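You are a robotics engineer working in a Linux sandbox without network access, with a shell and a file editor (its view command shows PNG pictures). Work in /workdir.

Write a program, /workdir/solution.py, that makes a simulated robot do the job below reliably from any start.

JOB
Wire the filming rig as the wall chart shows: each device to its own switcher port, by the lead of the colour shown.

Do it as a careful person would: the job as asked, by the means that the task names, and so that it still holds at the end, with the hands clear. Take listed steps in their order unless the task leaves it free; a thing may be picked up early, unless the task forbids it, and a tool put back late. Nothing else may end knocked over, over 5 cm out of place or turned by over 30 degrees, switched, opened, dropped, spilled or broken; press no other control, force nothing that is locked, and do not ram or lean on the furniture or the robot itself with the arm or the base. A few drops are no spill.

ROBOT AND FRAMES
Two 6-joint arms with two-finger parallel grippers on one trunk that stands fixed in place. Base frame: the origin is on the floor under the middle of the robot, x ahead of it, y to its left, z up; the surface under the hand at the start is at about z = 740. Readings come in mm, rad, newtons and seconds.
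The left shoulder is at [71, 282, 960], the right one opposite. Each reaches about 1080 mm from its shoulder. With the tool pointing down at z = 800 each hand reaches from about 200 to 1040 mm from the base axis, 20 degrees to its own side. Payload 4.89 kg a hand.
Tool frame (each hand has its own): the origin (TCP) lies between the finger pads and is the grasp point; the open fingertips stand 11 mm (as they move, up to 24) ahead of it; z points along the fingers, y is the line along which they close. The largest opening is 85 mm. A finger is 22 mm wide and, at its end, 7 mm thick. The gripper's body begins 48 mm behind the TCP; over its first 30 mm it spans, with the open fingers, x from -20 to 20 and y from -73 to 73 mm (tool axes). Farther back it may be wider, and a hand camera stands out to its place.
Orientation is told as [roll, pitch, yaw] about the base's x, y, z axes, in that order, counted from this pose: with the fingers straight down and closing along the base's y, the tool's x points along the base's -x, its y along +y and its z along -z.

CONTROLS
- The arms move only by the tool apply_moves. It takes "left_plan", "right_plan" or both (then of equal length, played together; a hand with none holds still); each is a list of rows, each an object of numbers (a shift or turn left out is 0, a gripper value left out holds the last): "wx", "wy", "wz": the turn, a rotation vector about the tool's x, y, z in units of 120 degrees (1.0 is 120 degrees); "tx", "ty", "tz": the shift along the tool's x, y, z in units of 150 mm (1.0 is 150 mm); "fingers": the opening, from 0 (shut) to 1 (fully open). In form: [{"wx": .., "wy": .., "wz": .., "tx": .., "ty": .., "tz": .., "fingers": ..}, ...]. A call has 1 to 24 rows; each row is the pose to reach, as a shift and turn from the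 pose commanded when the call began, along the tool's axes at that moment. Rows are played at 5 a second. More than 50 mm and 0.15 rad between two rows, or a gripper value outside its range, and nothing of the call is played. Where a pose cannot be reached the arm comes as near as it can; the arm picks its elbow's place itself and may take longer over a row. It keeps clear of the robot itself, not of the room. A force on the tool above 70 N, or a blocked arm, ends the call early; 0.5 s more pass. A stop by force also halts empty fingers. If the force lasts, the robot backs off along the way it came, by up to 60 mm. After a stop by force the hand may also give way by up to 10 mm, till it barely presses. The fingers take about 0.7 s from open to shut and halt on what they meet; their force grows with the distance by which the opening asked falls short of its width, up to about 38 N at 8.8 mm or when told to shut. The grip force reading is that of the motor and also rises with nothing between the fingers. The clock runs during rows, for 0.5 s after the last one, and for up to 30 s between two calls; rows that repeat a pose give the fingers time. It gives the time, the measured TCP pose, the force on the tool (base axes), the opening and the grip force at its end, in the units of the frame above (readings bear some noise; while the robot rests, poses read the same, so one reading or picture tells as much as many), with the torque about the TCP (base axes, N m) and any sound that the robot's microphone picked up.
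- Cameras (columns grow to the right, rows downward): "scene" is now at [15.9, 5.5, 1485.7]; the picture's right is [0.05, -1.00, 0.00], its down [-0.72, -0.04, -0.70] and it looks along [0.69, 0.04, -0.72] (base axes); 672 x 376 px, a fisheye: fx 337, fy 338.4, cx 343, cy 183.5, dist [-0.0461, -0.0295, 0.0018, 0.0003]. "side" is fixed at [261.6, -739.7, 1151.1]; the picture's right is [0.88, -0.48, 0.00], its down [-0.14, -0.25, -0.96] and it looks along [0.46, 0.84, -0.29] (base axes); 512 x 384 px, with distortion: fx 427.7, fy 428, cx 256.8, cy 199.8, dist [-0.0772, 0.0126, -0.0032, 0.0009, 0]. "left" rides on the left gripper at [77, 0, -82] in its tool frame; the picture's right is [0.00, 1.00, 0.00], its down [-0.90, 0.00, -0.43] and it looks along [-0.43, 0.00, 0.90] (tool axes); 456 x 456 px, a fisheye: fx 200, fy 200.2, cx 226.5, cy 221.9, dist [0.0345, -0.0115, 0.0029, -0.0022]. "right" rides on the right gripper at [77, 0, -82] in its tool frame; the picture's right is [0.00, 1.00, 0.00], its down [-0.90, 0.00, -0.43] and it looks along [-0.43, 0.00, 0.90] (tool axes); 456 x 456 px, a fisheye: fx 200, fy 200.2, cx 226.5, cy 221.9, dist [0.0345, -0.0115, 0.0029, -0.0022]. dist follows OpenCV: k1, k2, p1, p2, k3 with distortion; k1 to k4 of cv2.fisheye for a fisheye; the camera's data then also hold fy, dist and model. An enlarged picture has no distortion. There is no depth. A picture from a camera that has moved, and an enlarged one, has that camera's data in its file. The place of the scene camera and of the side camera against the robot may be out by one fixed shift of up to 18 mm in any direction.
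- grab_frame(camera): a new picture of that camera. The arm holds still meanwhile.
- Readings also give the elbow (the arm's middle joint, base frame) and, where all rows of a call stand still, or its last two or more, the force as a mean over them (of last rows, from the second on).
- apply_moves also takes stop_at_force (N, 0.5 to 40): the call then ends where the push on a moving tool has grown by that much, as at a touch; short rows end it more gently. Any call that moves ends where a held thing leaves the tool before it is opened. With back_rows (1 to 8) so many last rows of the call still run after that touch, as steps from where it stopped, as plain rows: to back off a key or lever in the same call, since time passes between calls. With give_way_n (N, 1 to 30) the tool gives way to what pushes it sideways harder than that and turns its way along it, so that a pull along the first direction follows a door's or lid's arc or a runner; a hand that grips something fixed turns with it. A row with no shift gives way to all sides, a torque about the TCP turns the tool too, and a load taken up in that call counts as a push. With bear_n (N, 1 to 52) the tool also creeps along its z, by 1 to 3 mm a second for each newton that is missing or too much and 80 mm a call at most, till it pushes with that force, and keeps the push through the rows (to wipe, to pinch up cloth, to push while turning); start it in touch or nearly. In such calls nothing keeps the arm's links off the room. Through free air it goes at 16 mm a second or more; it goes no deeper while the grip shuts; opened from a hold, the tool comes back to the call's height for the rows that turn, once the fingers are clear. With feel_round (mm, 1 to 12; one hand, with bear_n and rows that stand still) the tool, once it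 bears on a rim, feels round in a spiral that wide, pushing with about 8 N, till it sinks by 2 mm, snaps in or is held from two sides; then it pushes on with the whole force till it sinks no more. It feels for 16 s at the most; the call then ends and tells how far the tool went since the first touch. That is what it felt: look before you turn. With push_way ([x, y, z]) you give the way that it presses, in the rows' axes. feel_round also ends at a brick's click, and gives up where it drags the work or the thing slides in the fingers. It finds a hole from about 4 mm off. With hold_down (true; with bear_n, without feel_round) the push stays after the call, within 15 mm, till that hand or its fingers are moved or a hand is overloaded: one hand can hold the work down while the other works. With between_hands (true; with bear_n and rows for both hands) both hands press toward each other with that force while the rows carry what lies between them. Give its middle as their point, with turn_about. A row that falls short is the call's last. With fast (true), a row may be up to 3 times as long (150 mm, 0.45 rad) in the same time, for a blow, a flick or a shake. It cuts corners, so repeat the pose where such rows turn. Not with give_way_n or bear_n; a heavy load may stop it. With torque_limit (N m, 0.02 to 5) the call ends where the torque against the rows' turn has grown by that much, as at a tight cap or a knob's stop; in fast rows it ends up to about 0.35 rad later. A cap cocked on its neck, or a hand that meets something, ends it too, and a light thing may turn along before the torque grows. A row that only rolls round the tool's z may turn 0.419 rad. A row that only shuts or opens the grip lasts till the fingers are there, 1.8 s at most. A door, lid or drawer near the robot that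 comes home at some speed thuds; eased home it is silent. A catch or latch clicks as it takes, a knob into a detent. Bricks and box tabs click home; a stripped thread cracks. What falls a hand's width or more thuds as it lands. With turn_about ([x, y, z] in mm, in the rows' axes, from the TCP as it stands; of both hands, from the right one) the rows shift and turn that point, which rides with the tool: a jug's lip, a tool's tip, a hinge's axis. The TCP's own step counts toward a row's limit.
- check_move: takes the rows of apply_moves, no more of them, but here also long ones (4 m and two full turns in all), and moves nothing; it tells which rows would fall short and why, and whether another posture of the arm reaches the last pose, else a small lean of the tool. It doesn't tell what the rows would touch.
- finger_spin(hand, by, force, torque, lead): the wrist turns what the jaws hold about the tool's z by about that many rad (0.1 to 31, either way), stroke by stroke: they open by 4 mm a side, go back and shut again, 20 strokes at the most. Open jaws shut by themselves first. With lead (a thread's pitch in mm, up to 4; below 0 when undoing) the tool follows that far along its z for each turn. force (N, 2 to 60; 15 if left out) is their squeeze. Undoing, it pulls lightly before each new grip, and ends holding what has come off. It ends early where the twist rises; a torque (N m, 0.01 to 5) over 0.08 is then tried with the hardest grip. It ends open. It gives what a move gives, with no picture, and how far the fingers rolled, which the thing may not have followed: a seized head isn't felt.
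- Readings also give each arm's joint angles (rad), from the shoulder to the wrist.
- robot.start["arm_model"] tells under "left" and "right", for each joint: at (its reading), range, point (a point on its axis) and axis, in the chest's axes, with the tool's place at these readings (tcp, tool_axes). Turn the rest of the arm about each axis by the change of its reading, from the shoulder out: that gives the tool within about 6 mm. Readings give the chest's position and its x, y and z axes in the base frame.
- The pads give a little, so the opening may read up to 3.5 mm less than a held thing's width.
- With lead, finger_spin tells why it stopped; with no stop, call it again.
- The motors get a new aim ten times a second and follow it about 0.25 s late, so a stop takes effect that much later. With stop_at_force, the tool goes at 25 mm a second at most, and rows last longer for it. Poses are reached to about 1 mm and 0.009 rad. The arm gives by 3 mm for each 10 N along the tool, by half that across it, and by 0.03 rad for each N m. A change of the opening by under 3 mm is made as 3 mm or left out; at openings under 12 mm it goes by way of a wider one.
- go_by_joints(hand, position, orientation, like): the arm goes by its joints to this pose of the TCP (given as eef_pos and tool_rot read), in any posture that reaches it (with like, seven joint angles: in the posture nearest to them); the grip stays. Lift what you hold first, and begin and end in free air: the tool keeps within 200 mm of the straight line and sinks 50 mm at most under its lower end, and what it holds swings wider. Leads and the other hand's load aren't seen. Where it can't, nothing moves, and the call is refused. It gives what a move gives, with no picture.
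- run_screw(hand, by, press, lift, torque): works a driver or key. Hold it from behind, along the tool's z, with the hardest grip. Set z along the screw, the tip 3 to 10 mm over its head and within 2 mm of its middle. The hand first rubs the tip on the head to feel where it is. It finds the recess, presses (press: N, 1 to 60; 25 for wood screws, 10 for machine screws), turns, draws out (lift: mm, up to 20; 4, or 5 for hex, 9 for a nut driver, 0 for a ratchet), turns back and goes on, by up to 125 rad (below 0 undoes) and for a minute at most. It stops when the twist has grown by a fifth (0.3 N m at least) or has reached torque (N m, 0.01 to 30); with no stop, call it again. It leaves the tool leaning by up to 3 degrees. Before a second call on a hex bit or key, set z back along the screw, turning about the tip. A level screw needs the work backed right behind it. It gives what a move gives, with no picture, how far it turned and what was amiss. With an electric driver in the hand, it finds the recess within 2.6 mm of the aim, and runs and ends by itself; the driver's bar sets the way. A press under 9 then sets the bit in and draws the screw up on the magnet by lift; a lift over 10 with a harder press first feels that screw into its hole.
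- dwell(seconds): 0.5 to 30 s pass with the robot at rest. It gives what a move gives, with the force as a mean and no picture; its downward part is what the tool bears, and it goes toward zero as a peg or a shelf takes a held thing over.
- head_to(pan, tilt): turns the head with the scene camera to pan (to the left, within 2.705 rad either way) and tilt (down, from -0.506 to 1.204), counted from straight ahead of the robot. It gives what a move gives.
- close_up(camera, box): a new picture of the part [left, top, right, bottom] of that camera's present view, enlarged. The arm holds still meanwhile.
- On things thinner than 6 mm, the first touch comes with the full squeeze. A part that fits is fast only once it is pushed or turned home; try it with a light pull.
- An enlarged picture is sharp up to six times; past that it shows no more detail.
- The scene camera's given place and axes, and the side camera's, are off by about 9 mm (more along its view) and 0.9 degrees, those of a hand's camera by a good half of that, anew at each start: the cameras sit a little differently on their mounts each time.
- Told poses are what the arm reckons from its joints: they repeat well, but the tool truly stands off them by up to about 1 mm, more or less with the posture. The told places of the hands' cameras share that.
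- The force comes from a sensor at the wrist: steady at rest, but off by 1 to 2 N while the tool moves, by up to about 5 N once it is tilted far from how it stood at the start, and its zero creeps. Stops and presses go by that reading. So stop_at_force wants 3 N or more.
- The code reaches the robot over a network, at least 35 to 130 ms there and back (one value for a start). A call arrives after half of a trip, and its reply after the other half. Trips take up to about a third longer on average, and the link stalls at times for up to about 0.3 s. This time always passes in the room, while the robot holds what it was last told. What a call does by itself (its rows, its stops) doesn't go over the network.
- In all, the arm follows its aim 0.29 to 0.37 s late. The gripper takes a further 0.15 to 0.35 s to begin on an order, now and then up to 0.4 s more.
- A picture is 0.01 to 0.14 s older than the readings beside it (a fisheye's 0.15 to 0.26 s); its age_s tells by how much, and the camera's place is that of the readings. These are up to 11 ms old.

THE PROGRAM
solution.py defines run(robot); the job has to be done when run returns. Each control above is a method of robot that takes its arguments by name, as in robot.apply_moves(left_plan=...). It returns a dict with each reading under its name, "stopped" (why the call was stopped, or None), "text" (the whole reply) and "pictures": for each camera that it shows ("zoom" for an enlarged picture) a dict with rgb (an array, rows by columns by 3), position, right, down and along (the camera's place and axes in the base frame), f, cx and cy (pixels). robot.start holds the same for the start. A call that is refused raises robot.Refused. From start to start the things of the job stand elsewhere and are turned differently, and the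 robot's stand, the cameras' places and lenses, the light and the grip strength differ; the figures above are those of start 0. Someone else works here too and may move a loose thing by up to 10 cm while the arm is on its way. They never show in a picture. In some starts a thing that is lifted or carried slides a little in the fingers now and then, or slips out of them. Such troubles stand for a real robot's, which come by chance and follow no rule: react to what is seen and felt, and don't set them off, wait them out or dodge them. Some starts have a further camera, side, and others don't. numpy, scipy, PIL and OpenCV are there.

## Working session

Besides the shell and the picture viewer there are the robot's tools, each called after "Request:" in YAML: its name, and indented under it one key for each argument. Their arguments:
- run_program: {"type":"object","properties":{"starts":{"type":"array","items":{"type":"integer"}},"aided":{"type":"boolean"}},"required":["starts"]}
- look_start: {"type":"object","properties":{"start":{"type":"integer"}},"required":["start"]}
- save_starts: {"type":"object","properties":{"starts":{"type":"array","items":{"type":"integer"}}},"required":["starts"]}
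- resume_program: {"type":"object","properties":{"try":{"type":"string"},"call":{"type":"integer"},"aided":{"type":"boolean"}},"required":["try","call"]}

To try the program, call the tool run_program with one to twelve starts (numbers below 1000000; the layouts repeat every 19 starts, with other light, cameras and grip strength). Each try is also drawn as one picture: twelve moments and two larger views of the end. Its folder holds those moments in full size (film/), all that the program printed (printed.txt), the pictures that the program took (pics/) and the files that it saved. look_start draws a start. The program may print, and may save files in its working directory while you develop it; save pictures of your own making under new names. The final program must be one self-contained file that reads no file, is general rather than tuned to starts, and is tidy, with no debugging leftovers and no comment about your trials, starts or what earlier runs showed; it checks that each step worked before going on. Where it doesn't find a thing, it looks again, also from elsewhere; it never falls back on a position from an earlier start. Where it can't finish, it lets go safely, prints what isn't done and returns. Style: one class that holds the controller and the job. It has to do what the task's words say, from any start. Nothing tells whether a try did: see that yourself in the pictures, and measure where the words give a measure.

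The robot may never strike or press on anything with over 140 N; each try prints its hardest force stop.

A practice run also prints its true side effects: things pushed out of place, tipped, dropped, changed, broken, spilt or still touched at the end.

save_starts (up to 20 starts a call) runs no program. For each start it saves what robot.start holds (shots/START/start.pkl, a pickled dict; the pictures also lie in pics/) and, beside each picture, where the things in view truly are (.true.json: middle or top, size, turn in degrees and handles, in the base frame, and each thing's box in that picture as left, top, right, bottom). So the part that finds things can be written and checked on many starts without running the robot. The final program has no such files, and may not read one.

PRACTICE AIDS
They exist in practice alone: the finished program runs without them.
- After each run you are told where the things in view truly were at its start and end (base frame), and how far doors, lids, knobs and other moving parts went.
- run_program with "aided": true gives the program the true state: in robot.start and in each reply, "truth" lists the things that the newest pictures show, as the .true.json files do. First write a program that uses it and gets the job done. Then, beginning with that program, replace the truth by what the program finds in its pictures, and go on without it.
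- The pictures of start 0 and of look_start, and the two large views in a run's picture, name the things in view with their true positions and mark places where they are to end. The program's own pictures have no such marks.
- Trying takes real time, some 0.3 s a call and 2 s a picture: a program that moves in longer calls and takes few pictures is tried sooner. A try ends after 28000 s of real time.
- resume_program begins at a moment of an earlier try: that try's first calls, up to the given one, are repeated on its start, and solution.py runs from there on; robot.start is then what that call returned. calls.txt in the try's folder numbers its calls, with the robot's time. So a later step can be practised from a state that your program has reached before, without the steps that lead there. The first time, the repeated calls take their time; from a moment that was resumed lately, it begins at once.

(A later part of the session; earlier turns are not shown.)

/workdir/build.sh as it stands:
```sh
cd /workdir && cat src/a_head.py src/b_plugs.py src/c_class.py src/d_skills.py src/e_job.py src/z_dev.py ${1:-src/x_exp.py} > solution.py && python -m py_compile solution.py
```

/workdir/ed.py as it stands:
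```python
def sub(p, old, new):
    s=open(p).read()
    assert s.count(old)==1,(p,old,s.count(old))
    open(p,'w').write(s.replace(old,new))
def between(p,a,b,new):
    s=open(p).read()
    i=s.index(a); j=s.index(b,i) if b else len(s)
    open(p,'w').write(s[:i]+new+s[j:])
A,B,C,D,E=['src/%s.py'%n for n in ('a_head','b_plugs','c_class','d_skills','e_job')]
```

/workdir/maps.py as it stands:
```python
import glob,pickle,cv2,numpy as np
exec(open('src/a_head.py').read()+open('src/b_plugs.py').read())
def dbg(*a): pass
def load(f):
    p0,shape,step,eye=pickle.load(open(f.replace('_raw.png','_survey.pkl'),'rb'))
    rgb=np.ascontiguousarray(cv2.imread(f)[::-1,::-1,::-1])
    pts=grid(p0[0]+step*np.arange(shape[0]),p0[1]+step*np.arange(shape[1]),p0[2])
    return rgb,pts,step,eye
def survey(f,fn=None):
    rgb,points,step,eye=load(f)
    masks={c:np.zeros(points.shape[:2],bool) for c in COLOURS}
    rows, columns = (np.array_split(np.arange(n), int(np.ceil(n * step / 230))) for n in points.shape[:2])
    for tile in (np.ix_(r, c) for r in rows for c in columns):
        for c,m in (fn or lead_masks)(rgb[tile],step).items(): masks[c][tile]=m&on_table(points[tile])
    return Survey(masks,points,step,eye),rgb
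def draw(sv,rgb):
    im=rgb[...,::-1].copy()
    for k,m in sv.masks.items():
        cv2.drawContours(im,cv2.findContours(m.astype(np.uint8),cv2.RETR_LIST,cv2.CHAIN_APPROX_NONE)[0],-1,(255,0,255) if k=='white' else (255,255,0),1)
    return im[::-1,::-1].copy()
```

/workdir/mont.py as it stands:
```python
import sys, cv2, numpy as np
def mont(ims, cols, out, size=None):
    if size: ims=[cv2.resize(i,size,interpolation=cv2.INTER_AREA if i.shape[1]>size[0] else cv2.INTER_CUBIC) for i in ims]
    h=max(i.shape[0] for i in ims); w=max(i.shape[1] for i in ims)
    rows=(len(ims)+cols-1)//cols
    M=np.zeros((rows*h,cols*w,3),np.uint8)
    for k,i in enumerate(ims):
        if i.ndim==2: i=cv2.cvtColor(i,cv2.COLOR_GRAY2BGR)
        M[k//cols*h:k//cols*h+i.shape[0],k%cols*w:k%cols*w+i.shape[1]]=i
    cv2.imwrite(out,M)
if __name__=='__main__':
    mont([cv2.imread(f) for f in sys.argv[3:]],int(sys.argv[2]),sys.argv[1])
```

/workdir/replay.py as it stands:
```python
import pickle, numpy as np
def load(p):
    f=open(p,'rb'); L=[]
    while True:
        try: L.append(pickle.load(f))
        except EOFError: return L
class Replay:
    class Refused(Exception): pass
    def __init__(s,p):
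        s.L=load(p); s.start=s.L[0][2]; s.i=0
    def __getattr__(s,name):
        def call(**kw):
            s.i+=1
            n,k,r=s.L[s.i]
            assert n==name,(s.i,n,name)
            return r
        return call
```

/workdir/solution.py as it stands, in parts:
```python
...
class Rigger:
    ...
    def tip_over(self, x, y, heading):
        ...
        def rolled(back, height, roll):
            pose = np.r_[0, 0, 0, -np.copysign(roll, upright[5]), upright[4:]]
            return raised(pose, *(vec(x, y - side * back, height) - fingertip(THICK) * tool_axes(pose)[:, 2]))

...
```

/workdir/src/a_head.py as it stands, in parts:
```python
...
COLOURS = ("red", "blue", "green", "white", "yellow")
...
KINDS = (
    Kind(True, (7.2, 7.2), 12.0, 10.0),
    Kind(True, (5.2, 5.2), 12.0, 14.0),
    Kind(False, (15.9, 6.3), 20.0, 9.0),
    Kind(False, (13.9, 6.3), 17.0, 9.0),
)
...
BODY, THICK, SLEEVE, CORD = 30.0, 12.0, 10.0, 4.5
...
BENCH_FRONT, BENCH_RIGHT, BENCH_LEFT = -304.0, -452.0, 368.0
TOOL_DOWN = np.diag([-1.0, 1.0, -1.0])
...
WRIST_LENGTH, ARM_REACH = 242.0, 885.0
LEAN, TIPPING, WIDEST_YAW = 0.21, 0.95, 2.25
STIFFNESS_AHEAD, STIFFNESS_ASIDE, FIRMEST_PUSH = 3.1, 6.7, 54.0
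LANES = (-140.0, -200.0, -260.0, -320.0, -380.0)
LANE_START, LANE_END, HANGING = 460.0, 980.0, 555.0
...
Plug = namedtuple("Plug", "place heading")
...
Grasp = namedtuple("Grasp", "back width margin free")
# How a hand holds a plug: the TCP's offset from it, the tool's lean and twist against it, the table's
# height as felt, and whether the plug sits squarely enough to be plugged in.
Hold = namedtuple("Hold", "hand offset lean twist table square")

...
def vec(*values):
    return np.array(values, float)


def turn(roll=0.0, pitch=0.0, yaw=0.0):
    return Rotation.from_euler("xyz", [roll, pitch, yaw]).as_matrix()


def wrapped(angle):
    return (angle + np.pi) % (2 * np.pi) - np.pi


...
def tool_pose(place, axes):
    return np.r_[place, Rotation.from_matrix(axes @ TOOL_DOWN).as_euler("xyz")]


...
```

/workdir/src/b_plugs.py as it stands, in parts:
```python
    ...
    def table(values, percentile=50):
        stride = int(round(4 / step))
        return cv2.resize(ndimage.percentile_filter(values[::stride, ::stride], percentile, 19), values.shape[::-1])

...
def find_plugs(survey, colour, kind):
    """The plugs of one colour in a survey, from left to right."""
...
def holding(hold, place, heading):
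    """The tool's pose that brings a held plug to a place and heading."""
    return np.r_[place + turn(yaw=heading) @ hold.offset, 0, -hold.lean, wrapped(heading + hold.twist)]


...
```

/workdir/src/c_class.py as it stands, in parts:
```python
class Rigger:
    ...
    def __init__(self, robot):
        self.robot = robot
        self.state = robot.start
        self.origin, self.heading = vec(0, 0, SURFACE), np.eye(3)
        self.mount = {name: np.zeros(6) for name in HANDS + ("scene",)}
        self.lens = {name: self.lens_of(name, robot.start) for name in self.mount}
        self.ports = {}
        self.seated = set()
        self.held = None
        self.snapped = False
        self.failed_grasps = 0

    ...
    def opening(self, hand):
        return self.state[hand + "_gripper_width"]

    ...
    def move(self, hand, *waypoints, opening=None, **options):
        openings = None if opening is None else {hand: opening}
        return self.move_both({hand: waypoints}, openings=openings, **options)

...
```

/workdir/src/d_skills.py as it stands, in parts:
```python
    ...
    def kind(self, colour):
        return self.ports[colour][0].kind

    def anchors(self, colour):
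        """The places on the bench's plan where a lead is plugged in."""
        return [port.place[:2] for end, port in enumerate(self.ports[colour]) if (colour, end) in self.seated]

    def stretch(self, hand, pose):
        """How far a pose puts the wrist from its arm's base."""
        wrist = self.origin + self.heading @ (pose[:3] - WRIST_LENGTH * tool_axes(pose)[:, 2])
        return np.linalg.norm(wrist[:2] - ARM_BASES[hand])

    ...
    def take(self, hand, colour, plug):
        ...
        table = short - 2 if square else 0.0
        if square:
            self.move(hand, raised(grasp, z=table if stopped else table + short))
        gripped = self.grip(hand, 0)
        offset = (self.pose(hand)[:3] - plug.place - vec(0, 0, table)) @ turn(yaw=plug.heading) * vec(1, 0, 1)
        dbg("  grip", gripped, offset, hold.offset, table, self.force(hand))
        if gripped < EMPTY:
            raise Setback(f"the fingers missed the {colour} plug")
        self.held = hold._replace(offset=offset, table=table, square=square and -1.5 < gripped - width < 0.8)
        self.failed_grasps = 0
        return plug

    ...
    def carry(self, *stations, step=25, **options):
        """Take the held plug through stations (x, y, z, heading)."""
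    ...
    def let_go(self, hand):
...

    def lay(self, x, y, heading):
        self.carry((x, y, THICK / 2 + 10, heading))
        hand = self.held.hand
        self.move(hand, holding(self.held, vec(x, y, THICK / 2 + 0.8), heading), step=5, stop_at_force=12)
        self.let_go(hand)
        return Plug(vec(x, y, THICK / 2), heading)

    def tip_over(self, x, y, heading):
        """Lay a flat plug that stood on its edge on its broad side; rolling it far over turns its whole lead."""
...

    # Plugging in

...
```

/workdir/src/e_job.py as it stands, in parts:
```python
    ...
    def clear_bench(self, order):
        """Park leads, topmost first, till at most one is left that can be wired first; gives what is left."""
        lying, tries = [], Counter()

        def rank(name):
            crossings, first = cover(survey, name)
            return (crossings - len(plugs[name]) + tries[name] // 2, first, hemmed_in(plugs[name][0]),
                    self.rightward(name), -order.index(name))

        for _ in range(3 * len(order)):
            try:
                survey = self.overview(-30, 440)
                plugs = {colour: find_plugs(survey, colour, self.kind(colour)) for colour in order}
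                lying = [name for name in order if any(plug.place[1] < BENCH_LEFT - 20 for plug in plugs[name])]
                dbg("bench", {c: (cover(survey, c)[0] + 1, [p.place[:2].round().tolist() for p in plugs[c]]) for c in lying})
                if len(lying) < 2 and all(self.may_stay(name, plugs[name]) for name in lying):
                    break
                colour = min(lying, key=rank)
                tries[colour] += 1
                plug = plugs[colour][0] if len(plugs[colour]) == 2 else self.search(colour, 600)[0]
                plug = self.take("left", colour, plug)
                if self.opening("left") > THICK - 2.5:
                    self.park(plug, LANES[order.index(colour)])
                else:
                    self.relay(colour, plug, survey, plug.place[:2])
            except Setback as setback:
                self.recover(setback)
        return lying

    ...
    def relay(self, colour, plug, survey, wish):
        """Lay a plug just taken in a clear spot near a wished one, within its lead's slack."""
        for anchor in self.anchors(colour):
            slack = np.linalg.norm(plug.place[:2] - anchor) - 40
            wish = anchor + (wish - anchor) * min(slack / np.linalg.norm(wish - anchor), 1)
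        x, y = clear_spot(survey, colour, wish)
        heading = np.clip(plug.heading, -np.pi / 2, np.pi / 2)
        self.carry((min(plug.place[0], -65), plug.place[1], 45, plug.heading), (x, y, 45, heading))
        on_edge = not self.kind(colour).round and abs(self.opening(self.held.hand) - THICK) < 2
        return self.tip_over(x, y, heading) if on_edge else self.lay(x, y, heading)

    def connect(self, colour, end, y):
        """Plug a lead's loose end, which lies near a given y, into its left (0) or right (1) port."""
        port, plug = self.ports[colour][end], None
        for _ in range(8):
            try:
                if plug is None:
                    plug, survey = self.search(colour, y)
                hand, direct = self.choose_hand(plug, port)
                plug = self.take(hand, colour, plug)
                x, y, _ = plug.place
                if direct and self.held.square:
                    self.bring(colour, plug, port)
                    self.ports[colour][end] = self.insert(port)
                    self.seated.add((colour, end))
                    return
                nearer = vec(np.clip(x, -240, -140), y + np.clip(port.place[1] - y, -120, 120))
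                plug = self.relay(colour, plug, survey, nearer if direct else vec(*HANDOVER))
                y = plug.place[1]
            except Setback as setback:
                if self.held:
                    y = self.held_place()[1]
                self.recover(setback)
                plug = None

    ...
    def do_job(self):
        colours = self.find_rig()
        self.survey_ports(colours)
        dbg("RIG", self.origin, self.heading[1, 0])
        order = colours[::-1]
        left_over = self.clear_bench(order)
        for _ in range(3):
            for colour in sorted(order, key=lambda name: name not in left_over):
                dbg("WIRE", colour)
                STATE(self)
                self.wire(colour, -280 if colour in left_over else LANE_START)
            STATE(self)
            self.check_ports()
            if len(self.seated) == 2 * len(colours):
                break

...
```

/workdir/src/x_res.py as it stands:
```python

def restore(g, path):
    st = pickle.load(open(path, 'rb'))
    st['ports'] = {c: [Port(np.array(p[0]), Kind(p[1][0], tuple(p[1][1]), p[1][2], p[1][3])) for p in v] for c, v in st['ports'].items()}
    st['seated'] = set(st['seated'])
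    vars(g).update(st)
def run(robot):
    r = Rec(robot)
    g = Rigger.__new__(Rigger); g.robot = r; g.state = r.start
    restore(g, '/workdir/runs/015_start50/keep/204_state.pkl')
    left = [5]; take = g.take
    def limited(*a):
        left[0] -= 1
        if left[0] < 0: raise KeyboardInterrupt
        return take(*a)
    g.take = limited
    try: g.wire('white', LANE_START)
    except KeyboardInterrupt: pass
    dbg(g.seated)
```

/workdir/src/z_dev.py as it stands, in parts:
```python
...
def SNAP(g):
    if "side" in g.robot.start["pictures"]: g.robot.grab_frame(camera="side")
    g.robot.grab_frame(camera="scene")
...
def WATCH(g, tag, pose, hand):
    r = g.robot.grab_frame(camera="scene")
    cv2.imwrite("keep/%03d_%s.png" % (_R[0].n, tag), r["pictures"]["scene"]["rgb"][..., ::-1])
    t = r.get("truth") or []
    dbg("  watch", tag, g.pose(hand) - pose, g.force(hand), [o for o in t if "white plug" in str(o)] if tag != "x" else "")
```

```bash
cd /workdir && grep -v "push\|eased" runs/017_start50/dbg.txt | cut -c1-520
```

```text
[12 294s]   take white left [-174.161  362.541    6.   ] -179.536 1 5 False short -0.221 [-0.597 -0.603  0.1  ]
[13 295s]   grip 12.1 [-1.457 -0.    22.3  ] [-1.     0.    22.421] 0.0 [-0.196 -0.701  0.4  ]
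[17 303s]   watch over [ 0.426 -0.237  5.177  0.195  0.006  0.009] [ 0.4   -0.098 -1.1  ] [{'name': 'white plug', 'centre': [558.0, 600.0, 747.0], 'size': [17.0, 12.0, 49.0], 'yaw': 5.0, 'tilt': 86, 'foot_top_z': [739.0, 755.0]}, {'name': 'white plug', 'centre': [552.0, 143.0, 900.0], 'size': [17.0, 12.0, 49.0], 'yaw': -180.0, 'tilt': 90, 'foot_top_z': [894.0, 907.0]}]
[20 307s]   watch down [-0.468  0.195  0.241  0.002  0.002  0.002] [ 0.702 -0.396 -0.8  ] [{'name': 'white plug', 'centre': [558.0, 601.0, 747.0], 'size': [17.0, 12.0, 49.0], 'yaw': 5.0, 'tilt': 85, 'foot_top_z': [739.0, 755.0]}, {'name': 'white plug', 'centre': [551.0, 84.0, 761.0], 'size': [17.0, 12.0, 49.0], 'yaw': -180.0, 'tilt': 90, 'foot_top_z': [751.0, 771.0]}]
[23 309s]   watch free [-36.67    0.514  26.241   0.002   0.003   0.   ] [ 1.401 -0.193 -0.9  ] [{'name': 'white plug', 'centre': [558.0, 601.0, 747.0], 'size': [17.0, 12.0, 49.0], 'yaw': 5.0, 'tilt': 86, 'foot_top_z': [739.0, 755.0]}, {'name': 'white plug', 'centre': [551.0, 82.0, 748.0], 'size': [17.0, 12.0, 49.0], 'yaw': -165.0, 'tilt': 81, 'foot_top_z': [739.0, 758.0]}]
[28 323s]   take white right [-204.77   54.4     6.  ] -75.99 1 5 True short 1.685 [ 0.004 -0.7    5.9  ]
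[30 325s]   grip 17.1 [-6.204 -0.    20.415] [-5.987  0.    20.089] -0.315 [0.396 0.802 0.9  ]
[33 332s]   gauge 0.2 9.5 5.441
[33 332s]   aim [-0.     0.459  1.028] [1.135 0.459 0.162]
[35 334s]   aim [-0.     0.668  0.7  ] [0.777 0.668 0.148]
[38 337s]   at [-3.696  0.025 -0.498] [ 0.295  0.901 -0.6  ]
[41 342s]   > apply_moves  snap
[56 370s]   take white right [-201.047  172.322    6.   ] 89.462 1 5 True short 2.085 [-0.793 -1.404  6.2  ]
[58 373s]   grip 16.7 [-6.076 -0.    19.915] [-5.987  0.    20.089] 0.085 [-0.598 -0.303  0.7  ]
[61 378s]   gauge 1.6 2.0 7.03
[61 378s]   aim [-0.     0.364 -0.168] [-0.185  0.364 -0.026]
[63 380s]   aim [-0.     0.524 -0.351] [-0.387  0.524 -0.055]
[66 383s]   at [-3.398 -0.335  0.132] [-0.2    0.099  0.   ]
[68 386s]   > apply_moves  snap
[71 390s] {('white', 0), ('yellow', 0), ('yellow', 1), ('white', 1)}
```

```bash
cd /workdir && sh build.sh src/x_res.py && sed -i 's/-np.copysign(roll, upright\[5\])/np.copysign(roll, upright[5])/' solution.py && grep -n "copysign(roll" solution.py
```

```text
902:            pose = np.r_[0, 0, 0, np.copysign(roll, upright[5]), upright[4:]]
```

Request:
resume_program:
  try: "015_start50"
  call: 204
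  aided: true

```text
start 50: the program ran to its end; ended at 401 s after 88 calls; force stops 0; side effects: pressed on film light with the arm or base; picture: runs/018_start50/film.png
truly, at the start (base frame, mm): red lead middle [711.0, -28.0, 743.0]; red plug middle [696.0, 234.0, 746.0], turned 3.0 degrees; red plug middle [727.0, -290.0, 746.0], turned -177.0 degrees; blue lead middle [674.0, -112.0, 743.0]; blue plug middle [684.0, 115.0, 746.0], turned -3.0 degrees; blue plug middle [663.0, -339.0, 746.0], turned 177.0 degrees; green lead middle [503.0, -42.0, 743.0]; green plug middle [503.0, 188.0, 746.0], turned 0.0 degrees; green plug middle [503.0, -272.0, 746.0], turned 180.0 degrees; white lead middle [625.0, -41.0, 743.0]; white plug middle [628.0, 221.0, 746.0], turned -1.0 degrees; white plug middle [622.0, -304.0, 746.0], turned 179.0 degrees; yellow lead middle [551.0, -50.0, 743.0]; yellow plug middle [546.0, 213.0, 746.0], turned 1.0 degrees; yellow plug middle [556.0, -312.0, 746.0], turned -179.0 degrees
truly, at the end (base frame, mm): red lead middle [360.0, 747.0, 743.0]; red plug middle [378.0, 1007.0, 748.0], turned -2.0 degrees; red plug middle [329.0, 486.0, 746.0], turned 170.0 degrees; blue lead middle [439.0, 782.0, 743.0]; blue plug middle [440.0, 1008.0, 748.0], turned 0.0 degrees; blue plug middle [436.0, 554.0, 746.0], turned 177.0 degrees; green lead middle [496.0, 780.0, 743.0]; green plug middle [498.0, 1010.0, 747.0], turned 0.0 degrees; green plug middle [490.0, 551.0, 746.0], turned 177.0 degrees; white lead middle [522.0, 17.0, 744.0]; white plug middle [548.0, 276.0, 748.0], turned 52.0 degrees; white plug middle [512.0, -242.0, 748.0], turned -43.0 degrees; yellow lead middle [619.0, -210.0, 752.0];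 yellow plug middle [739.0, -60.0, 771.0], turned -90.0 degrees; yellow plug middle [739.0, -352.0, 771.0], turned -91.0 degrees; torque multiplier leaflet middle [810.0, -228.0, 483.0], turned -180.0 degrees
```

```bash
cd /workdir && cut -c1-200 runs/018_start50/dbg.txt | head -70
```

```text
[12 294s]   take white left [-174.535  362.535    6.   ] -179.991 1 5 False short -0.121 [-0.799 -0.104  0.1  ]
[13 295s]   grip 12.1 [-1.33 -0.   22.3 ] [-1.     0.    22.421] 0.0 [-0.699 -0.204  0.2  ]
[16 303s]   > apply_moves stopped in row 14 (left hand): the arm was blocked (hand on something outside); the commanded pose is now the  
[17 303s]   watch over [ 0.699 -0.044 21.078 -0.251  0.011  0.003] [-1.905  0.99  -4.8  ] [{'name': 'white plug', 'centre': [573.0, 598.0, 748.0], 'size': [17.0, 12.0, 49.0], 'yaw': 170.0, 'tilt': 90,
[20 307s]   watch down [-0.108  0.068  0.241  0.001  0.     0.001] [-2.501  0.287  0.   ] [{'name': 'white plug', 'centre': [573.0, 599.0, 748.0], 'size': [17.0, 12.0, 49.0], 'yaw': 179.0, 'tilt': 90,
[23 309s]   watch free [35.891  0.348 26.341  0.001  0.     0.001] [-2.4   -0.012  0.1  ] [{'name': 'white plug', 'centre': [573.0, 599.0, 748.0], 'size': [17.0, 12.0, 49.0], 'yaw': 53.0, 'tilt': 90, 
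[28 323s]   take white right [-206.18    50.209    6.   ] -92.548 1 5 True short 1.985 [-0.801  0.196  5.5  ]
[30 325s]   grip 12.1 [-6.211 -0.    20.115] [-5.987  0.    20.089] -0.015 [0.593 1.403 1.5  ]
[34 331s]   watch over [-4.387  2.824 14.585  0.636  0.002 -0.005] [ 0.207 -1.299  1.2  ] [{'name': 'white plug', 'centre': [562.0, 476.0, 748.0], 'size': [17.0, 12.0, 49.0], 'yaw': 165.0, 'tilt': 90,
[37 334s]   watch down [ 0.226  0.388  0.042  0.002  0.002 -0.005] [-0.094 -1.1    1.5  ] [{'name': 'white plug', 'centre': [562.0, 477.0, 748.0], 'size': [17.0, 12.0, 49.0], 'yaw': -174.0, 'tilt': 90
[40 337s]   watch free [36.003  5.068 25.842 -0.001  0.002 -0.003] [ 0.005 -1.     1.7  ] [{'name': 'white plug', 'centre': [562.0, 477.0, 748.0], 'size': [17.0, 12.0, 49.0], 'yaw': 53.0, 'tilt': 90, 
[44 344s]   take white right [-211.678  -72.812    6.   ] -97.907 1 5 True short 1.985 [-0.497 -0.503  6.8  ]
[46 346s]   grip 12.1 [-6.272  0.    20.215] [-5.987  0.    20.089] -0.015 [0.897 0.505 1.7  ]
[49 352s]   > apply_moves stopped in row 13 (right hand): the arm was blocked; the commanded pose is now the measured one 
[50 352s]   watch over [-2.571  4.112 10.081  0.264  0.     0.004] [ 1.017 -3.395  1.1  ] [{'name': 'white plug', 'centre': [553.0, 354.0, 748.0], 'size': [17.0, 12.0, 49.0], 'yaw': 174.0, 'tilt': 90,
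[51 355s]   > apply_moves stopped in row 8 (right hand): the arm was blocked; the commanded pose is now the measured one 
[52 358s]   > apply_moves stopped in row 4 (right hand): the arm was blocked (hand on something outside); the commanded pose is now the  
[53 358s]   watch down [-4.11   6.627 15.156  0.021  0.002 -0.005] [ 0.307 -1.298  1.6  ] [{'name': 'white plug', 'centre': [553.0, 356.0, 748.0], 'size': [17.0, 12.0, 49.0], 'yaw': -174.0, 'tilt': 90
[56 360s]   watch free [31.264 12.005 41.656  0.021  0.002 -0.005] [-0.194 -1.101  1.3  ] [{'name': 'white plug', 'centre': [553.0, 356.0, 748.0], 'size': [17.0, 12.0, 49.0], 'yaw': 53.0, 'tilt': 90, 
[60 366s]   take white right [-225.447 -193.484    6.   ] -97.016 1 5 True short 2.085 [-1.294 -1.107  9.3  ]
[62 369s]   grip 12.1 [-6.489 -0.    19.815] [-5.987  0.    20.089] 0.085 [-0.307  1.398  2.7  ]
[65 374s]   > apply_moves stopped in row 12 (right hand): the arm was blocked (hand on something outside); the commanded pose is now the 
[66 374s]   watch over [-1.911  2.52  12.684  0.398 -0.001  0.001] [ 0.311 -2.098  0.9  ] [{'name': 'white plug', 'centre': [548.0, 276.0, 748.0], 'size': [17.0, 12.0, 49.0], 'yaw': 171.0, 'tilt': 90,
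[69 378s]   watch down [-0.107 -0.46   0.545  0.001 -0.002  0.001] [-0.292 -1.601  1.3  ] [{'name': 'white plug', 'centre': [548.0, 276.0, 748.0], 'size': [17.0, 12.0, 49.0], 'yaw': -176.0, 'tilt': 90
[71 381s]   > apply_moves stopped in row 2 (right hand): the arm was blocked (hand on something outside); the commanded pose is now the  
[72 381s]   watch free [14.171  3.912 23.845 -0.045 -0.004  0.005] [ 0.105 -0.999  0.4  ] [{'name': 'white plug', 'centre': [548.0, 276.0, 748.0], 'size': [17.0, 12.0, 49.0], 'yaw': 55.0, 'tilt': 90, 
[76 387s]   take white right [-235.51  -275.164    6.   ] -100.822 1 5 True short 1.985 [-0.398 -0.302  7.3  ]
[78 389s]   grip 12.1 [-5.678 -0.    20.415] [-5.987  0.    20.089] -0.015 [1.097 0.606 0.9  ]
[81 394s]   > apply_moves stopped in row 12 (right hand): the arm was blocked; the commanded pose is now the measured one 
[82 394s]   watch over [-2.054  3.554 13.883  0.385 -0.002  0.002] [ 0.212 -2.399  0.6  ] [{'name': 'white plug', 'centre': [548.0, 275.0, 748.0], 'size': [17.0, 12.0, 49.0], 'yaw': 173.0, 'tilt': 90,
[85 398s]   watch down [-0.142 -0.257  0.45  -0.003  0.005  0.004] [ 0.108 -1.599  2.   ] [{'name': 'white plug', 'centre': [548.0, 275.0, 748.0], 'size': [17.0, 12.0, 49.0], 'yaw': -176.0, 'tilt': 90
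[87 401s]   > apply_moves stopped in row 2 (right hand): the arm was blocked; the commanded pose is now the measured one 
[88 401s]   watch free [30.634  4.597 23.55  -0.006  0.005 -0.005] [ 0.005 -1.     1.9  ] [{'name': 'white plug', 'centre': [548.0, 276.0, 748.0], 'size': [17.0, 12.0, 49.0], 'yaw': 52.0, 'tilt': 90, 
[88 401s] {('yellow', 1), ('yellow', 0)}
```

```bash
cd /workdir && python - <<'E'
from ed import *
sub(A,"LEAN, TIPPING, WIDEST_YAW = 0.21, 0.95, 2.25","LEAN, TIPPING, WIDEST_YAW = 0.21, 0.85, 2.25")
sub(A,'''# How a hand holds a plug: the TCP's offset from it, the tool's lean and twist against it, the table's
# height as felt, and whether the plug sits squarely enough to be plugged in.
Hold = namedtuple("Hold", "hand offset lean twist table square")''','''# How a hand holds a plug: the TCP's offset from it, the tool's lean and twist against it, the table's height
# as felt, whether the plug sits squarely enough to be plugged in, whether it stood on edge, and its roll.
Hold = namedtuple("Hold", "hand offset lean twist table square on_edge roll", defaults=(False, 0.0))''')
sub(B,'''    return np.r_[place + turn(yaw=heading) @ hold.offset, 0, -hold.lean, wrapped(heading + hold.twist)]
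''','''    axes = turn(roll=hold.roll, yaw=heading)
    return tool_pose(place + axes @ hold.offset, axes @ turn(pitch=-hold.lean, yaw=hold.twist) @ TOOL_DOWN)
''')
sub(D,'''        self.held = hold._replace(offset=offset, table=table, square=square and -1.5 < gripped - width < 0.8)
''','''        self.held = hold._replace(offset=offset, table=table, square=square and -1.5 < gripped - width < 0.8,
                                  on_edge=not kind.round and abs(gripped - THICK) < 2)
''')
between(D,"    def lay(self, x, y, heading):","    # Plugging in",'''    def tip(self, heading):
        """From now on carry a flat plug that stood on edge rolled so far that it will fall on its broad side."""
        if self.held.on_edge:
            self.held = self.held._replace(roll=-np.copysign(TIPPING, heading))

    def lay(self, x, y, heading):
        hand, height = self.held.hand, 19 if self.held.roll else THICK / 2 + 0.8
        self.carry((x, y, height + 9, heading))
        self.move(hand, holding(self.held, vec(x, y, height), heading), step=5, stop_at_force=12)
        WATCH(self, "down", holding(self.held, vec(x, y, height), heading), hand)
        self.let_go(hand)
        return Plug(vec(x, y, THICK / 2), heading)

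    def park(self, plug, lane):
        """Lift a lead by the plug just taken till it hangs free, and lay it along a lane of the side table."""
        x, y, _ = plug.place
        along, end = np.pi / 2, LANE_END
        while self.stretch("left", holding(self.held, vec(lane, end, 0), along)) > ARM_REACH + 15:
            end -= 10
        self.carry((min(x, -65), y, 40, plug.heading), (min(x, -130), min(y, 180), 280, along),
                   (-190, 110, HANGING, along), step=35, rest=2)
        SNAP(self)
        self.tip(along)
        self.carry((max(lane, BENCH_FRONT + 40), BENCH_LEFT + 20, HANGING, along),
                   (lane, LANE_START, HANGING, along), step=26, rest=4)
        self.carry((lane, LANE_START + 30, HANGING - 90, along), (lane, end - 230, 300, along),
                   (lane, end, 35, along), step=30)
        self.lay(lane, end, along)

''')
sub(D,"(lane, end, 35, along)","(lane, end, 28, along)")
sub(E,'''        on_edge = not self.kind(colour).round and abs(self.opening(self.held.hand) - THICK) < 2
        return self.tip_over(x, y, heading) if on_edge else self.lay(x, y, heading)
''','''        self.tip(heading)
        return self.lay(x, y, heading)
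''')
sub(E,'''                    return
                nearer =''','''                    return
                if self.held.on_edge and hand == "left" and not self.anchors(colour):
                    self.park(plug, self.lanes[colour])
                    plug, y = None, LANE_START
                    continue
                nearer =''')
sub(E,"self.park(plug, LANES[order.index(colour)])","self.park(plug, self.lanes[colour])")
sub(E,'''        order = colours[::-1]
''','''        order = colours[::-1]
        self.lanes = dict(zip(order, LANES))
''')
sub(C,'''        self.ports = {}
''','''        self.ports, self.lanes = {}, {}
''')
sub('src/x_res.py',"    left = [5]","    g.lanes = dict(zip(COLOURS[::-1], LANES))\n    left = [6]")
E
sh build.sh src/x_res.py && echo built
```

```text
built
```

Request:
resume_program:
  try: "015_start50"
  call: 204
  aided: true

```text
start 50: the program ran to its end; ended at 457 s after 114 calls; force stops 0; side effects: none; picture: runs/019_start50/film.png
truly, at the start (base frame, mm): red lead middle [711.0, -28.0, 743.0]; red plug middle [696.0, 234.0, 746.0], turned 3.0 degrees; red plug middle [727.0, -290.0, 746.0], turned -177.0 degrees; blue lead middle [674.0, -112.0, 743.0]; blue plug middle [684.0, 115.0, 746.0], turned -3.0 degrees; blue plug middle [663.0, -339.0, 746.0], turned 177.0 degrees; green lead middle [503.0, -42.0, 743.0]; green plug middle [503.0, 188.0, 746.0], turned 0.0 degrees; green plug middle [503.0, -272.0, 746.0], turned 180.0 degrees; white lead middle [625.0, -41.0, 743.0]; white plug middle [628.0, 221.0, 746.0], turned -1.0 degrees; white plug middle [622.0, -304.0, 746.0], turned 179.0 degrees; yellow lead middle [551.0, -50.0, 743.0]; yellow plug middle [546.0,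 213.0, 746.0], turned 1.0 degrees; yellow plug middle [556.0, -312.0, 746.0], turned -179.0 degrees
truly, at the end (base frame, mm): red lead middle [360.0, 747.0, 743.0]; red plug middle [378.0, 1007.0, 748.0], turned -2.0 degrees; red plug middle [329.0, 486.0, 746.0], turned 170.0 degrees; blue lead middle [439.0, 782.0, 743.0]; blue plug middle [440.0, 1008.0, 748.0], turned 0.0 degrees; blue plug middle [436.0, 554.0, 746.0], turned 177.0 degrees; green lead middle [496.0, 781.0, 743.0]; green plug middle [498.0, 1010.0, 747.0], turned -1.0 degrees; green plug middle [497.0, 551.0, 746.0], turned -179.0 degrees; white lead middle [610.0, -125.0, 750.0]; white plug middle [739.0, -16.0, 771.0], turned -90.0 degrees; white plug middle [739.0, -242.0, 771.0], turned -89.0 degrees; yellow lead middle [619.0, -210.0, 752.0]; yellow plug middle [739.0, -60.0, 771.0], turned -90.0 degrees; yellow plug middle [739.0, -352.0, 771.0], turned -91.0 degrees; socket rail leaflet middle [810.0, -16.0, 483.0], turned -180.0 degrees
```

```bash
cd /workdir && grep -v "push\|eased\|  aim\|  at " runs/019_start50/dbg.txt | sed "s/'name': 'white plug', //g; s/'size': \[17.0, 12.0, 49.0\], //g" | cut -c1-300 | head -40
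```

```text
[12 294s]   take white left [-174.299  362.714    6.   ] -179.886 1 5 False short -0.321 [-0.998 -0.405  0.4  ]
[13 295s]   grip 12.1 [-1.294 -0.    22.2  ] [-1.     0.    22.421] 0.0 [-0.997 -0.605  0.3  ]
[21 314s]   watch down [ 0.084 -0.331 -0.552  0.005  0.    -0.   ] [ 0.903 -0.695 -0.3  ] [{'centre': [582.0, 495.0, 748.0], 'yaw': 1.0, 'tilt': 90, 'foot_top_z': [740.0, 757.0]}, {'centre': [557.0, 1012.0, 760.0], 'yaw': 179.0, 'tilt': 90, 'foot_top_z': [750.0, 771.0]}]
[34 329s]   take white left [-172.93   462.824    6.   ] -75.502 1 5 True short 2.085 [-0.597 -0.603  5.8  ]
[36 332s]   grip 12.1 [-6.121 -0.    20.115] [-5.987  0.    20.089] 0.085 [ 0.002 -0.4    0.2  ]
[45 353s]   watch down [ 0.341 -0.095 -0.576  0.001  0.002 -0.004] [ 0.906 -1.195  0.2  ] [{'centre': [558.0, 1004.0, 760.0], 'yaw': 0.0, 'tilt': 90, 'foot_top_z': [750.0, 771.0]}, {'centre': [511.0, 496.0, 747.0], 'yaw': -140.0, 'tilt': 87, 'foot_top_z': [740.0, 754.0]}]
[58 368s]   take white left [-245.787  466.929    6.   ] -50.003 1 5 True short 2.185 [ 0.005 -1.     5.4  ]
[60 370s]   grip 16.7 [-6.077 -0.    20.115] [-5.987  0.    20.089] 0.185 [ 0.303 -0.498  1.   ]
[64 377s]   watch down [-0.906  0.267  0.785  0.003  0.001 -0.   ] [-0.098 -0.3    0.1  ] [{'centre': [526.0, 601.0, 748.0], 'yaw': -20.0, 'tilt': 81, 'foot_top_z': [739.0, 758.0]}, {'centre': [553.0, 89.0, 748.0], 'yaw': -140.0, 'tilt': 88, 'foot_top_z': [741.0, 755.0]}]
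[71 393s]   take white right [-201.791   62.156    6.   ] -50.261 1 5 True short 2.185 [-0.698 -0.404  5.2  ]
[73 395s]   grip 16.7 [-6.202  0.    20.115] [-5.987  0.    20.089] 0.185 [0.393 1.302 0.7  ]
[76 401s]   gauge 0.4 4.5 5.283
[84 410s]   > apply_moves  snap
[99 438s]   take white right [-204.719  177.107    6.   ] 76.52 1 5 True short 1.985 [-1.895 -1.01   5.2  ]
[101 440s]   grip 16.7 [-6.496  0.    19.915] [-5.987  0.    20.089] -0.015 [-0.299 -0.102  0.9  ]
[104 445s]   gauge 0.4 3.5 6.43
[111 454s]   > apply_moves  snap
[114 457s] {('white', 0), ('yellow', 0), ('yellow', 1), ('white', 1)}
```

```bash
cd /workdir && python - <<'E'
from ed import *
sub(D,'''        self.carry((max(lane, BENCH_FRONT + 40), BENCH_LEFT + 20, HANGING, along),
                   (lane, LANE_START, HANGING, along), step=26, rest=4)
        self.carry((lane, LANE_START + 30, HANGING - 90, along), (lane, end - 230, 300, along),
''','''        # Turning the hand as well makes up the quarter turn that lands the hanging plug flat.
        turned = along + self.held.roll
        self.carry((max(lane, BENCH_FRONT + 40), BENCH_LEFT + 20, HANGING, turned),
                   (lane, LANE_START, HANGING, turned), step=26, rest=4)
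        self.carry((lane, LANE_START + 30, HANGING - 90, turned), (lane, end - 230, 300, turned),
''')
E
sh build.sh src/x_res.py && echo built
```

```text
built
```

Request:
resume_program:
  try: "015_start50"
  call: 204
  aided: true

```text
start 50: the program ran to its end; ended at 422 s after 104 calls; force stops 0; side effects: none; picture: runs/020_start50/film.png
truly, at the start (base frame, mm): red lead middle [711.0, -28.0, 743.0]; red plug middle [696.0, 234.0, 746.0], turned 3.0 degrees; red plug middle [727.0, -290.0, 746.0], turned -177.0 degrees; blue lead middle [674.0, -112.0, 743.0]; blue plug middle [684.0, 115.0, 746.0], turned -3.0 degrees; blue plug middle [663.0, -339.0, 746.0], turned 177.0 degrees; green lead middle [503.0, -42.0, 743.0]; green plug middle [503.0, 188.0, 746.0], turned 0.0 degrees; green plug middle [503.0, -272.0, 746.0], turned 180.0 degrees; white lead middle [625.0, -41.0, 743.0]; white plug middle [628.0, 221.0, 746.0], turned -1.0 degrees; white plug middle [622.0, -304.0, 746.0], turned 179.0 degrees; yellow lead middle [551.0, -50.0, 743.0]; yellow plug middle [546.0, 213.0, 746.0], turned 1.0 degrees; yellow plug middle [556.0, -312.0, 746.0], turned -179.0 degrees
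truly, at the end (base frame, mm): red lead middle [360.0, 747.0, 743.0]; red plug middle [378.0, 1007.0, 748.0], turned -2.0 degrees; red plug middle [329.0, 486.0, 746.0], turned 170.0 degrees; blue lead middle [439.0, 782.0, 743.0]; blue plug middle [440.0, 1008.0, 748.0], turned 0.0 degrees; blue plug middle [436.0, 554.0, 746.0], turned 177.0 degrees; green lead middle [496.0, 780.0, 743.0]; green plug middle [498.0, 1010.0, 747.0], turned 0.0 degrees; green plug middle [490.0, 551.0, 746.0], turned 177.0 degrees; white lead middle [454.0, 376.0, 742.0]; white plug middle [549.0, 386.0, 747.0], turned -138.0 degrees; white plug middle [578.0, 390.0, 747.0], turned -16.0 degrees; yellow lead middle [619.0, -210.0, 752.0]; yellow plug middle [739.0, -60.0, 771.0], turned -90.0 degrees; yellow plug middle [739.0, -352.0, 771.0], turned -91.0 degrees
Setback: a move was refused: row 1 steps farther than a row can; nothing moved.
Setback: the white plug is not where it was seen.
Setback: the white plug is not where it was seen.
Setback: the white plug is not where it was seen.
Setback: the fingers landed on something beside the white plug.
Setback: the white plug is not where it was seen.
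```

```bash
cd /workdir && grep -v "push\|eased\|  aim\|  at " runs/020_start50/dbg.txt | sed "s/'name': 'white plug', //g; s/'size': \[17.0, 12.0, 49.0\], //g" | cut -c1-300 | head -40; sed -i 's/roll=-np.copysign(TIPPING, heading)/roll=np.copysign(TIPPING, heading) * (1 if self.held_place()[2] > 400 else -1)/' solution.py; grep -n "TIPPING, heading" solution.py
```

```text
[12 294s]   take white left [-173.987  362.717    6.   ] 179.958 1 5 False short -0.521 [ 0.002 -0.4    0.   ]
[13 295s]   grip 12.1 [-1.783  0.    22.   ] [-1.     0.    22.421] 0.0 [-0.098 -0.4    0.4  ]
[17 305s] SETBACK a move was refused: row 1 steps farther than a row can; nothing moved
[21 313s]   watch down [ 1.732 -1.044 -0.42  -0.002  0.003  0.011] [ 0.398  0.402 -0.5  ] [{'centre': [548.0, 385.0, 747.0], 'yaw': -137.0, 'tilt': 86, 'foot_top_z': [739.0, 755.0]}, {'centre': [563.0, 416.0, 760.0], 'yaw': 134.0, 'tilt': 90, 'foot_top_z': [750.0, 770.0]}]
[39 338s] SETBACK the white plug is not where it was seen
[53 358s] SETBACK the white plug is not where it was seen
[67 379s] SETBACK the white plug is not where it was seen
[80 395s]   > apply_moves stopped in row 6 (left hand): the force on the tool changed by as much as was asked; the commanded pose now li 
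[80 395s]   take white left [-178.61   362.008    6.   ] 72.135 1 5 True short 13.785 [-0.396 -0.702  3.5  ]
[80 395s] SETBACK the fingers landed on something beside the white plug
[96 416s] SETBACK the white plug is not where it was seen
[103 421s] {('yellow', 0), ('yellow', 1)}
893:            self.held = self.held._replace(roll=np.copysign(TIPPING, heading) * (1 if self.held_place()[2] > 400 else -1))
```

```bash
cd /workdir && python - <<'E'
from replay import load
import numpy as np
L=load('runs/020_start50/log.pkl')
for i in range(13,19):
    n,k,r=L[i]
    print(i,n,len(k.get('left_plan',[])),r.get('left_eef_pos'),r.get('left_tool_rot'),r.get('left_joint angles'),r.get('stopped'))
    if n=='apply_moves' and i in (16,17): print({a:round(b,3) for a,b in k['left_plan'][-1].items()}); print(r['text'][:500])
S=load('runs/015_start50/log.pkl')[0][2]
print([j['range'] for j in S['arm_model']['left']['joints']] if 'joints' in S['arm_model']['left'] else S['arm_model']['left'])
E
```

```text
13 apply_moves 1 [583.9, 390.8, 768.0] [-0.002, 0.004, -0.004] [-0.202, 0.473, 0.0, 2.089, 2.559, 1.569, -0.206] None
14 apply_moves 24 [562.9, 136.8, 1316.2] [0.0, -0.002, -1.578] [0.278, 0.281, 0.0, 0.784, 1.066, 1.571, -1.299] None
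15 grab_frame 0 None None None None
16 apply_moves 19 [544.6, 417.7, 1310.6] [0.824, 0.005, -2.393] [-0.693, -0.283, 0.0, 1.595, 1.379, 0.749, -3.058] None
{'tx': 2.419, 'ty': -0.141, 'tz': 0.04, 'wx': -0.38, 'wy': -0.171, 'wz': 0.38}
time_s: 304.0
left_eef_pos: [544.6, 417.7, 1310.6]
left_tool_rot: [0.824, 0.005, -2.393]
left_force: [0.1, -0.4, -0.7]
left_wrist_torque: [-0.02, -0.09, 0.05]
left_gripper_width: 12.1
left_grasp_force: 39.0
left_joint angles: [-0.693, -0.283, 0.0, 1.595, 1.379, 0.749, -3.058]
left_elbow: [-27.0, 339.0, 1368.0]
left hand out of reach, approached as far as the arm can: row 12 (row 12: joint 6 at its end (1 is at the shoulder); short by 10.0 mm and 0.035 rad)
right_eef_pos: [449.6, -598.2, 1032.1]

17 apply_moves 14 [546.8, 423.6, 1304.5] [0.822, 0.005, -2.391] [-0.702, -0.276, 0.0, 1.604, 1.386, 0.749, -3.07] None
{'tx': 1.471, 'ty': -2.186, 'tz': -0.132, 'wx': -0.012, 'wy': -0.013, 'wz': 0.009}
time_s: 304.9
left_eef_pos: [546.8, 423.6, 1304.5]
left_tool_rot: [0.822, 0.005, -2.391]
left_force: [0.7, 0.1, -1.0]
left_wrist_torque: [-0.05, -0.04, 0.0]
left_gripper_width: 12.1
left_grasp_force: 38.7
left_joint angles: [-0.702, -0.276, 0.0, 1.604, 1.386, 0.749, -3.07]
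left_elbow: [-23.9, 340.1, 1369.0]
left hand out of reach, approached as far as the arm can: row 1 (row 1: joint 6 at its end (1 is at the shoulder); short by 21.0 mm and 0.017 rad)
right_eef_pos: [449.5, -598.3, 1032.0]
right
18 apply_moves 21 [545.2, 422.0, 799.6] [0.841, -0.004, -2.38] [-0.709, 0.461, 0.0, 2.496, 3.014, 0.73, -3.063] None
{'at': [0.23789, 0.07418, 0.0, 1.59872, 1.67307, 1.57062, 0.23841], 'range': [[-2.96706, 2.96706], [-1.65806, 1.95477], [0.0, 0.0], [0.03491, 2.86234], [-1.15192, 4.76475], [-2.96706, 2.96706], [-3.05433, 3.05433]], 'point': [[60.0, 420.0, 0.0], [27.5, 285.9, 0.0], [27.5, 285.9, 0.0], [88.9, 405.8, 423.8], [467.9, 313.9, 383.9], [438.0, 190.4, 383.9], [535.2, 166.9, 283.9]], 'axis': [[0.0, 0.0, -1.0], [0.2357, 0.9718, 0.0], [0.0, 0.0, 0.0], [0.2357, 0.9718, 0.0], [-0.2357, -0.9718, 0.0], [0.9718, -0.2357, 0.0002], [-0.0001, 0.0002, 1.0]], 'slides': [False, False, False, False, False, False, False], 'tcp': [535.2, 166.8, 141.8], 'tool_axes': [[-1.0, -0.0005, -0.0001], [-0.0005, 1.0, -0.0002], [0.0001, -0.0002, -1.0]]}
```

```bash
cd /workdir && ls runs/020_start50/keep | grep raw | tr '\n' ' '; python - <<'E'
import maps, numpy as np, glob, cv2
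from mont import mont
o=maps.fit_plug
def f(s,m,k,mid):
    r=o(s,m,k,mid); print('   ',k.width,r[0].place.round(),round(np.degrees(r[0].heading)),round(r[1],2)); return r
maps.fit_plug=f
fs=sorted(glob.glob('runs/020_start50/keep/*_raw.png'))[2:8]
for p in fs:
    sv,rgb=maps.survey(p); print(p,sv.eye.round()); maps.find_plugs(sv,'white',maps.KINDS[3])
mont([cv2.imread(p.replace('raw','map')) for p in fs],3,'v/m.png',(400,400))
E
```

```text
008_raw.png 010_raw.png 032_raw.png 034_raw.png 036_raw.png 039_raw.png 046_raw.png 048_raw.png 050_raw.png 053_raw.png 060_raw.png 062_raw.png 064_raw.png 067_raw.png 074_raw.png 076_raw.png 078_raw.png 089_raw.png 091_raw.png 093_raw.png 096_raw.png 103_raw.png runs/020_start50/keep/032_raw.png [-206.  385.  320.]
    17.0 [-188.  357.    6.] -3 0.48
runs/020_start50/keep/034_raw.png [-289.  362.  136.]
    17.0 [-174.  367.    6.] 77 0.35
runs/020_start50/keep/036_raw.png [-198.  268.  137.]
    17.0 [-210.  362.    6.] 137 0.28
    17.0 [-184.  357.    6.] -127 0.44
runs/020_start50/keep/039_raw.png [-123.  438.  136.]
    17.0 [-208.  354.    6.] 167 0.26
    17.0 [-178.  363.    6.] 72 0.64
runs/020_start50/keep/046_raw.png [-205.  384.  320.]
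    17.0 [-188.  357.    6.] -3 0.48
runs/020_start50/keep/048_raw.png [-290.  361.  136.]
    17.0 [-174.  367.    6.] 76 0.35
```

View /workdir/v/m.png

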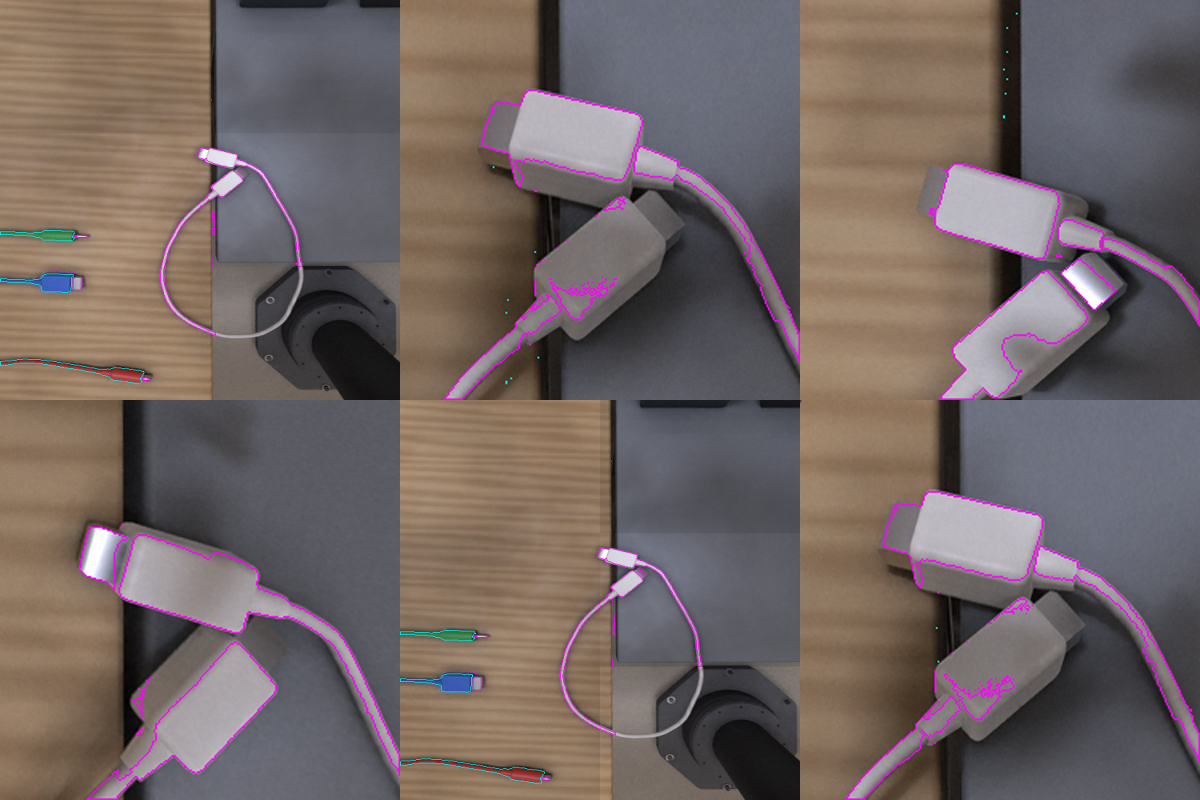

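Request:
resume_program:
  try: "015_start50"
  call: 204
  aided: true

```text
start 50: the program ran to its end; ended at 420 s after 102 calls; force stops 0; side effects: none; picture: runs/021_start50/film.png
truly, at the start (base frame, mm): red lead middle [711.0, -28.0, 743.0]; red plug middle [696.0, 234.0, 746.0], turned 3.0 degrees; red plug middle [727.0, -290.0, 746.0], turned -177.0 degrees; blue lead middle [674.0, -112.0, 743.0]; blue plug middle [684.0, 115.0, 746.0], turned -3.0 degrees; blue plug middle [663.0, -339.0, 746.0], turned 177.0 degrees; green lead middle [503.0, -42.0, 743.0]; green plug middle [503.0, 188.0, 746.0], turned 0.0 degrees; green plug middle [503.0, -272.0, 746.0], turned 180.0 degrees; white lead middle [625.0, -41.0, 743.0]; white plug middle [628.0, 221.0, 746.0], turned -1.0 degrees; white plug middle [622.0, -304.0, 746.0], turned 179.0 degrees; yellow lead middle [551.0, -50.0, 743.0]; yellow plug middle [546.0, 213.0, 746.0], turned 1.0 degrees; yellow plug middle [556.0, -312.0, 746.0], turned -179.0 degrees
truly, at the end (base frame, mm): red lead middle [360.0, 747.0, 743.0]; red plug middle [378.0, 1007.0, 748.0], turned -2.0 degrees; red plug middle [329.0, 486.0, 746.0], turned 170.0 degrees; blue lead middle [439.0, 782.0, 743.0]; blue plug middle [440.0, 1008.0, 748.0], turned 0.0 degrees; blue plug middle [436.0, 554.0, 746.0], turned 177.0 degrees; green lead middle [496.0, 780.0, 743.0]; green plug middle [498.0, 1010.0, 747.0], turned 0.0 degrees; green plug middle [490.0, 551.0, 746.0], turned 177.0 degrees; white lead middle [613.0, -121.0, 751.0]; white plug middle [739.0, -242.0, 772.0], turned -91.0 degrees; white plug middle [739.0, -16.0, 772.0], turned -90.0 degrees; yellow lead middle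 [619.0, -210.0, 752.0]; yellow plug middle [739.0, -60.0, 772.0], turned -90.0 degrees; yellow plug middle [739.0, -352.0, 771.0], turned -91.0 degrees; socket rail leaflet middle [810.0, -16.0, 483.0], turned -180.0 degrees
```

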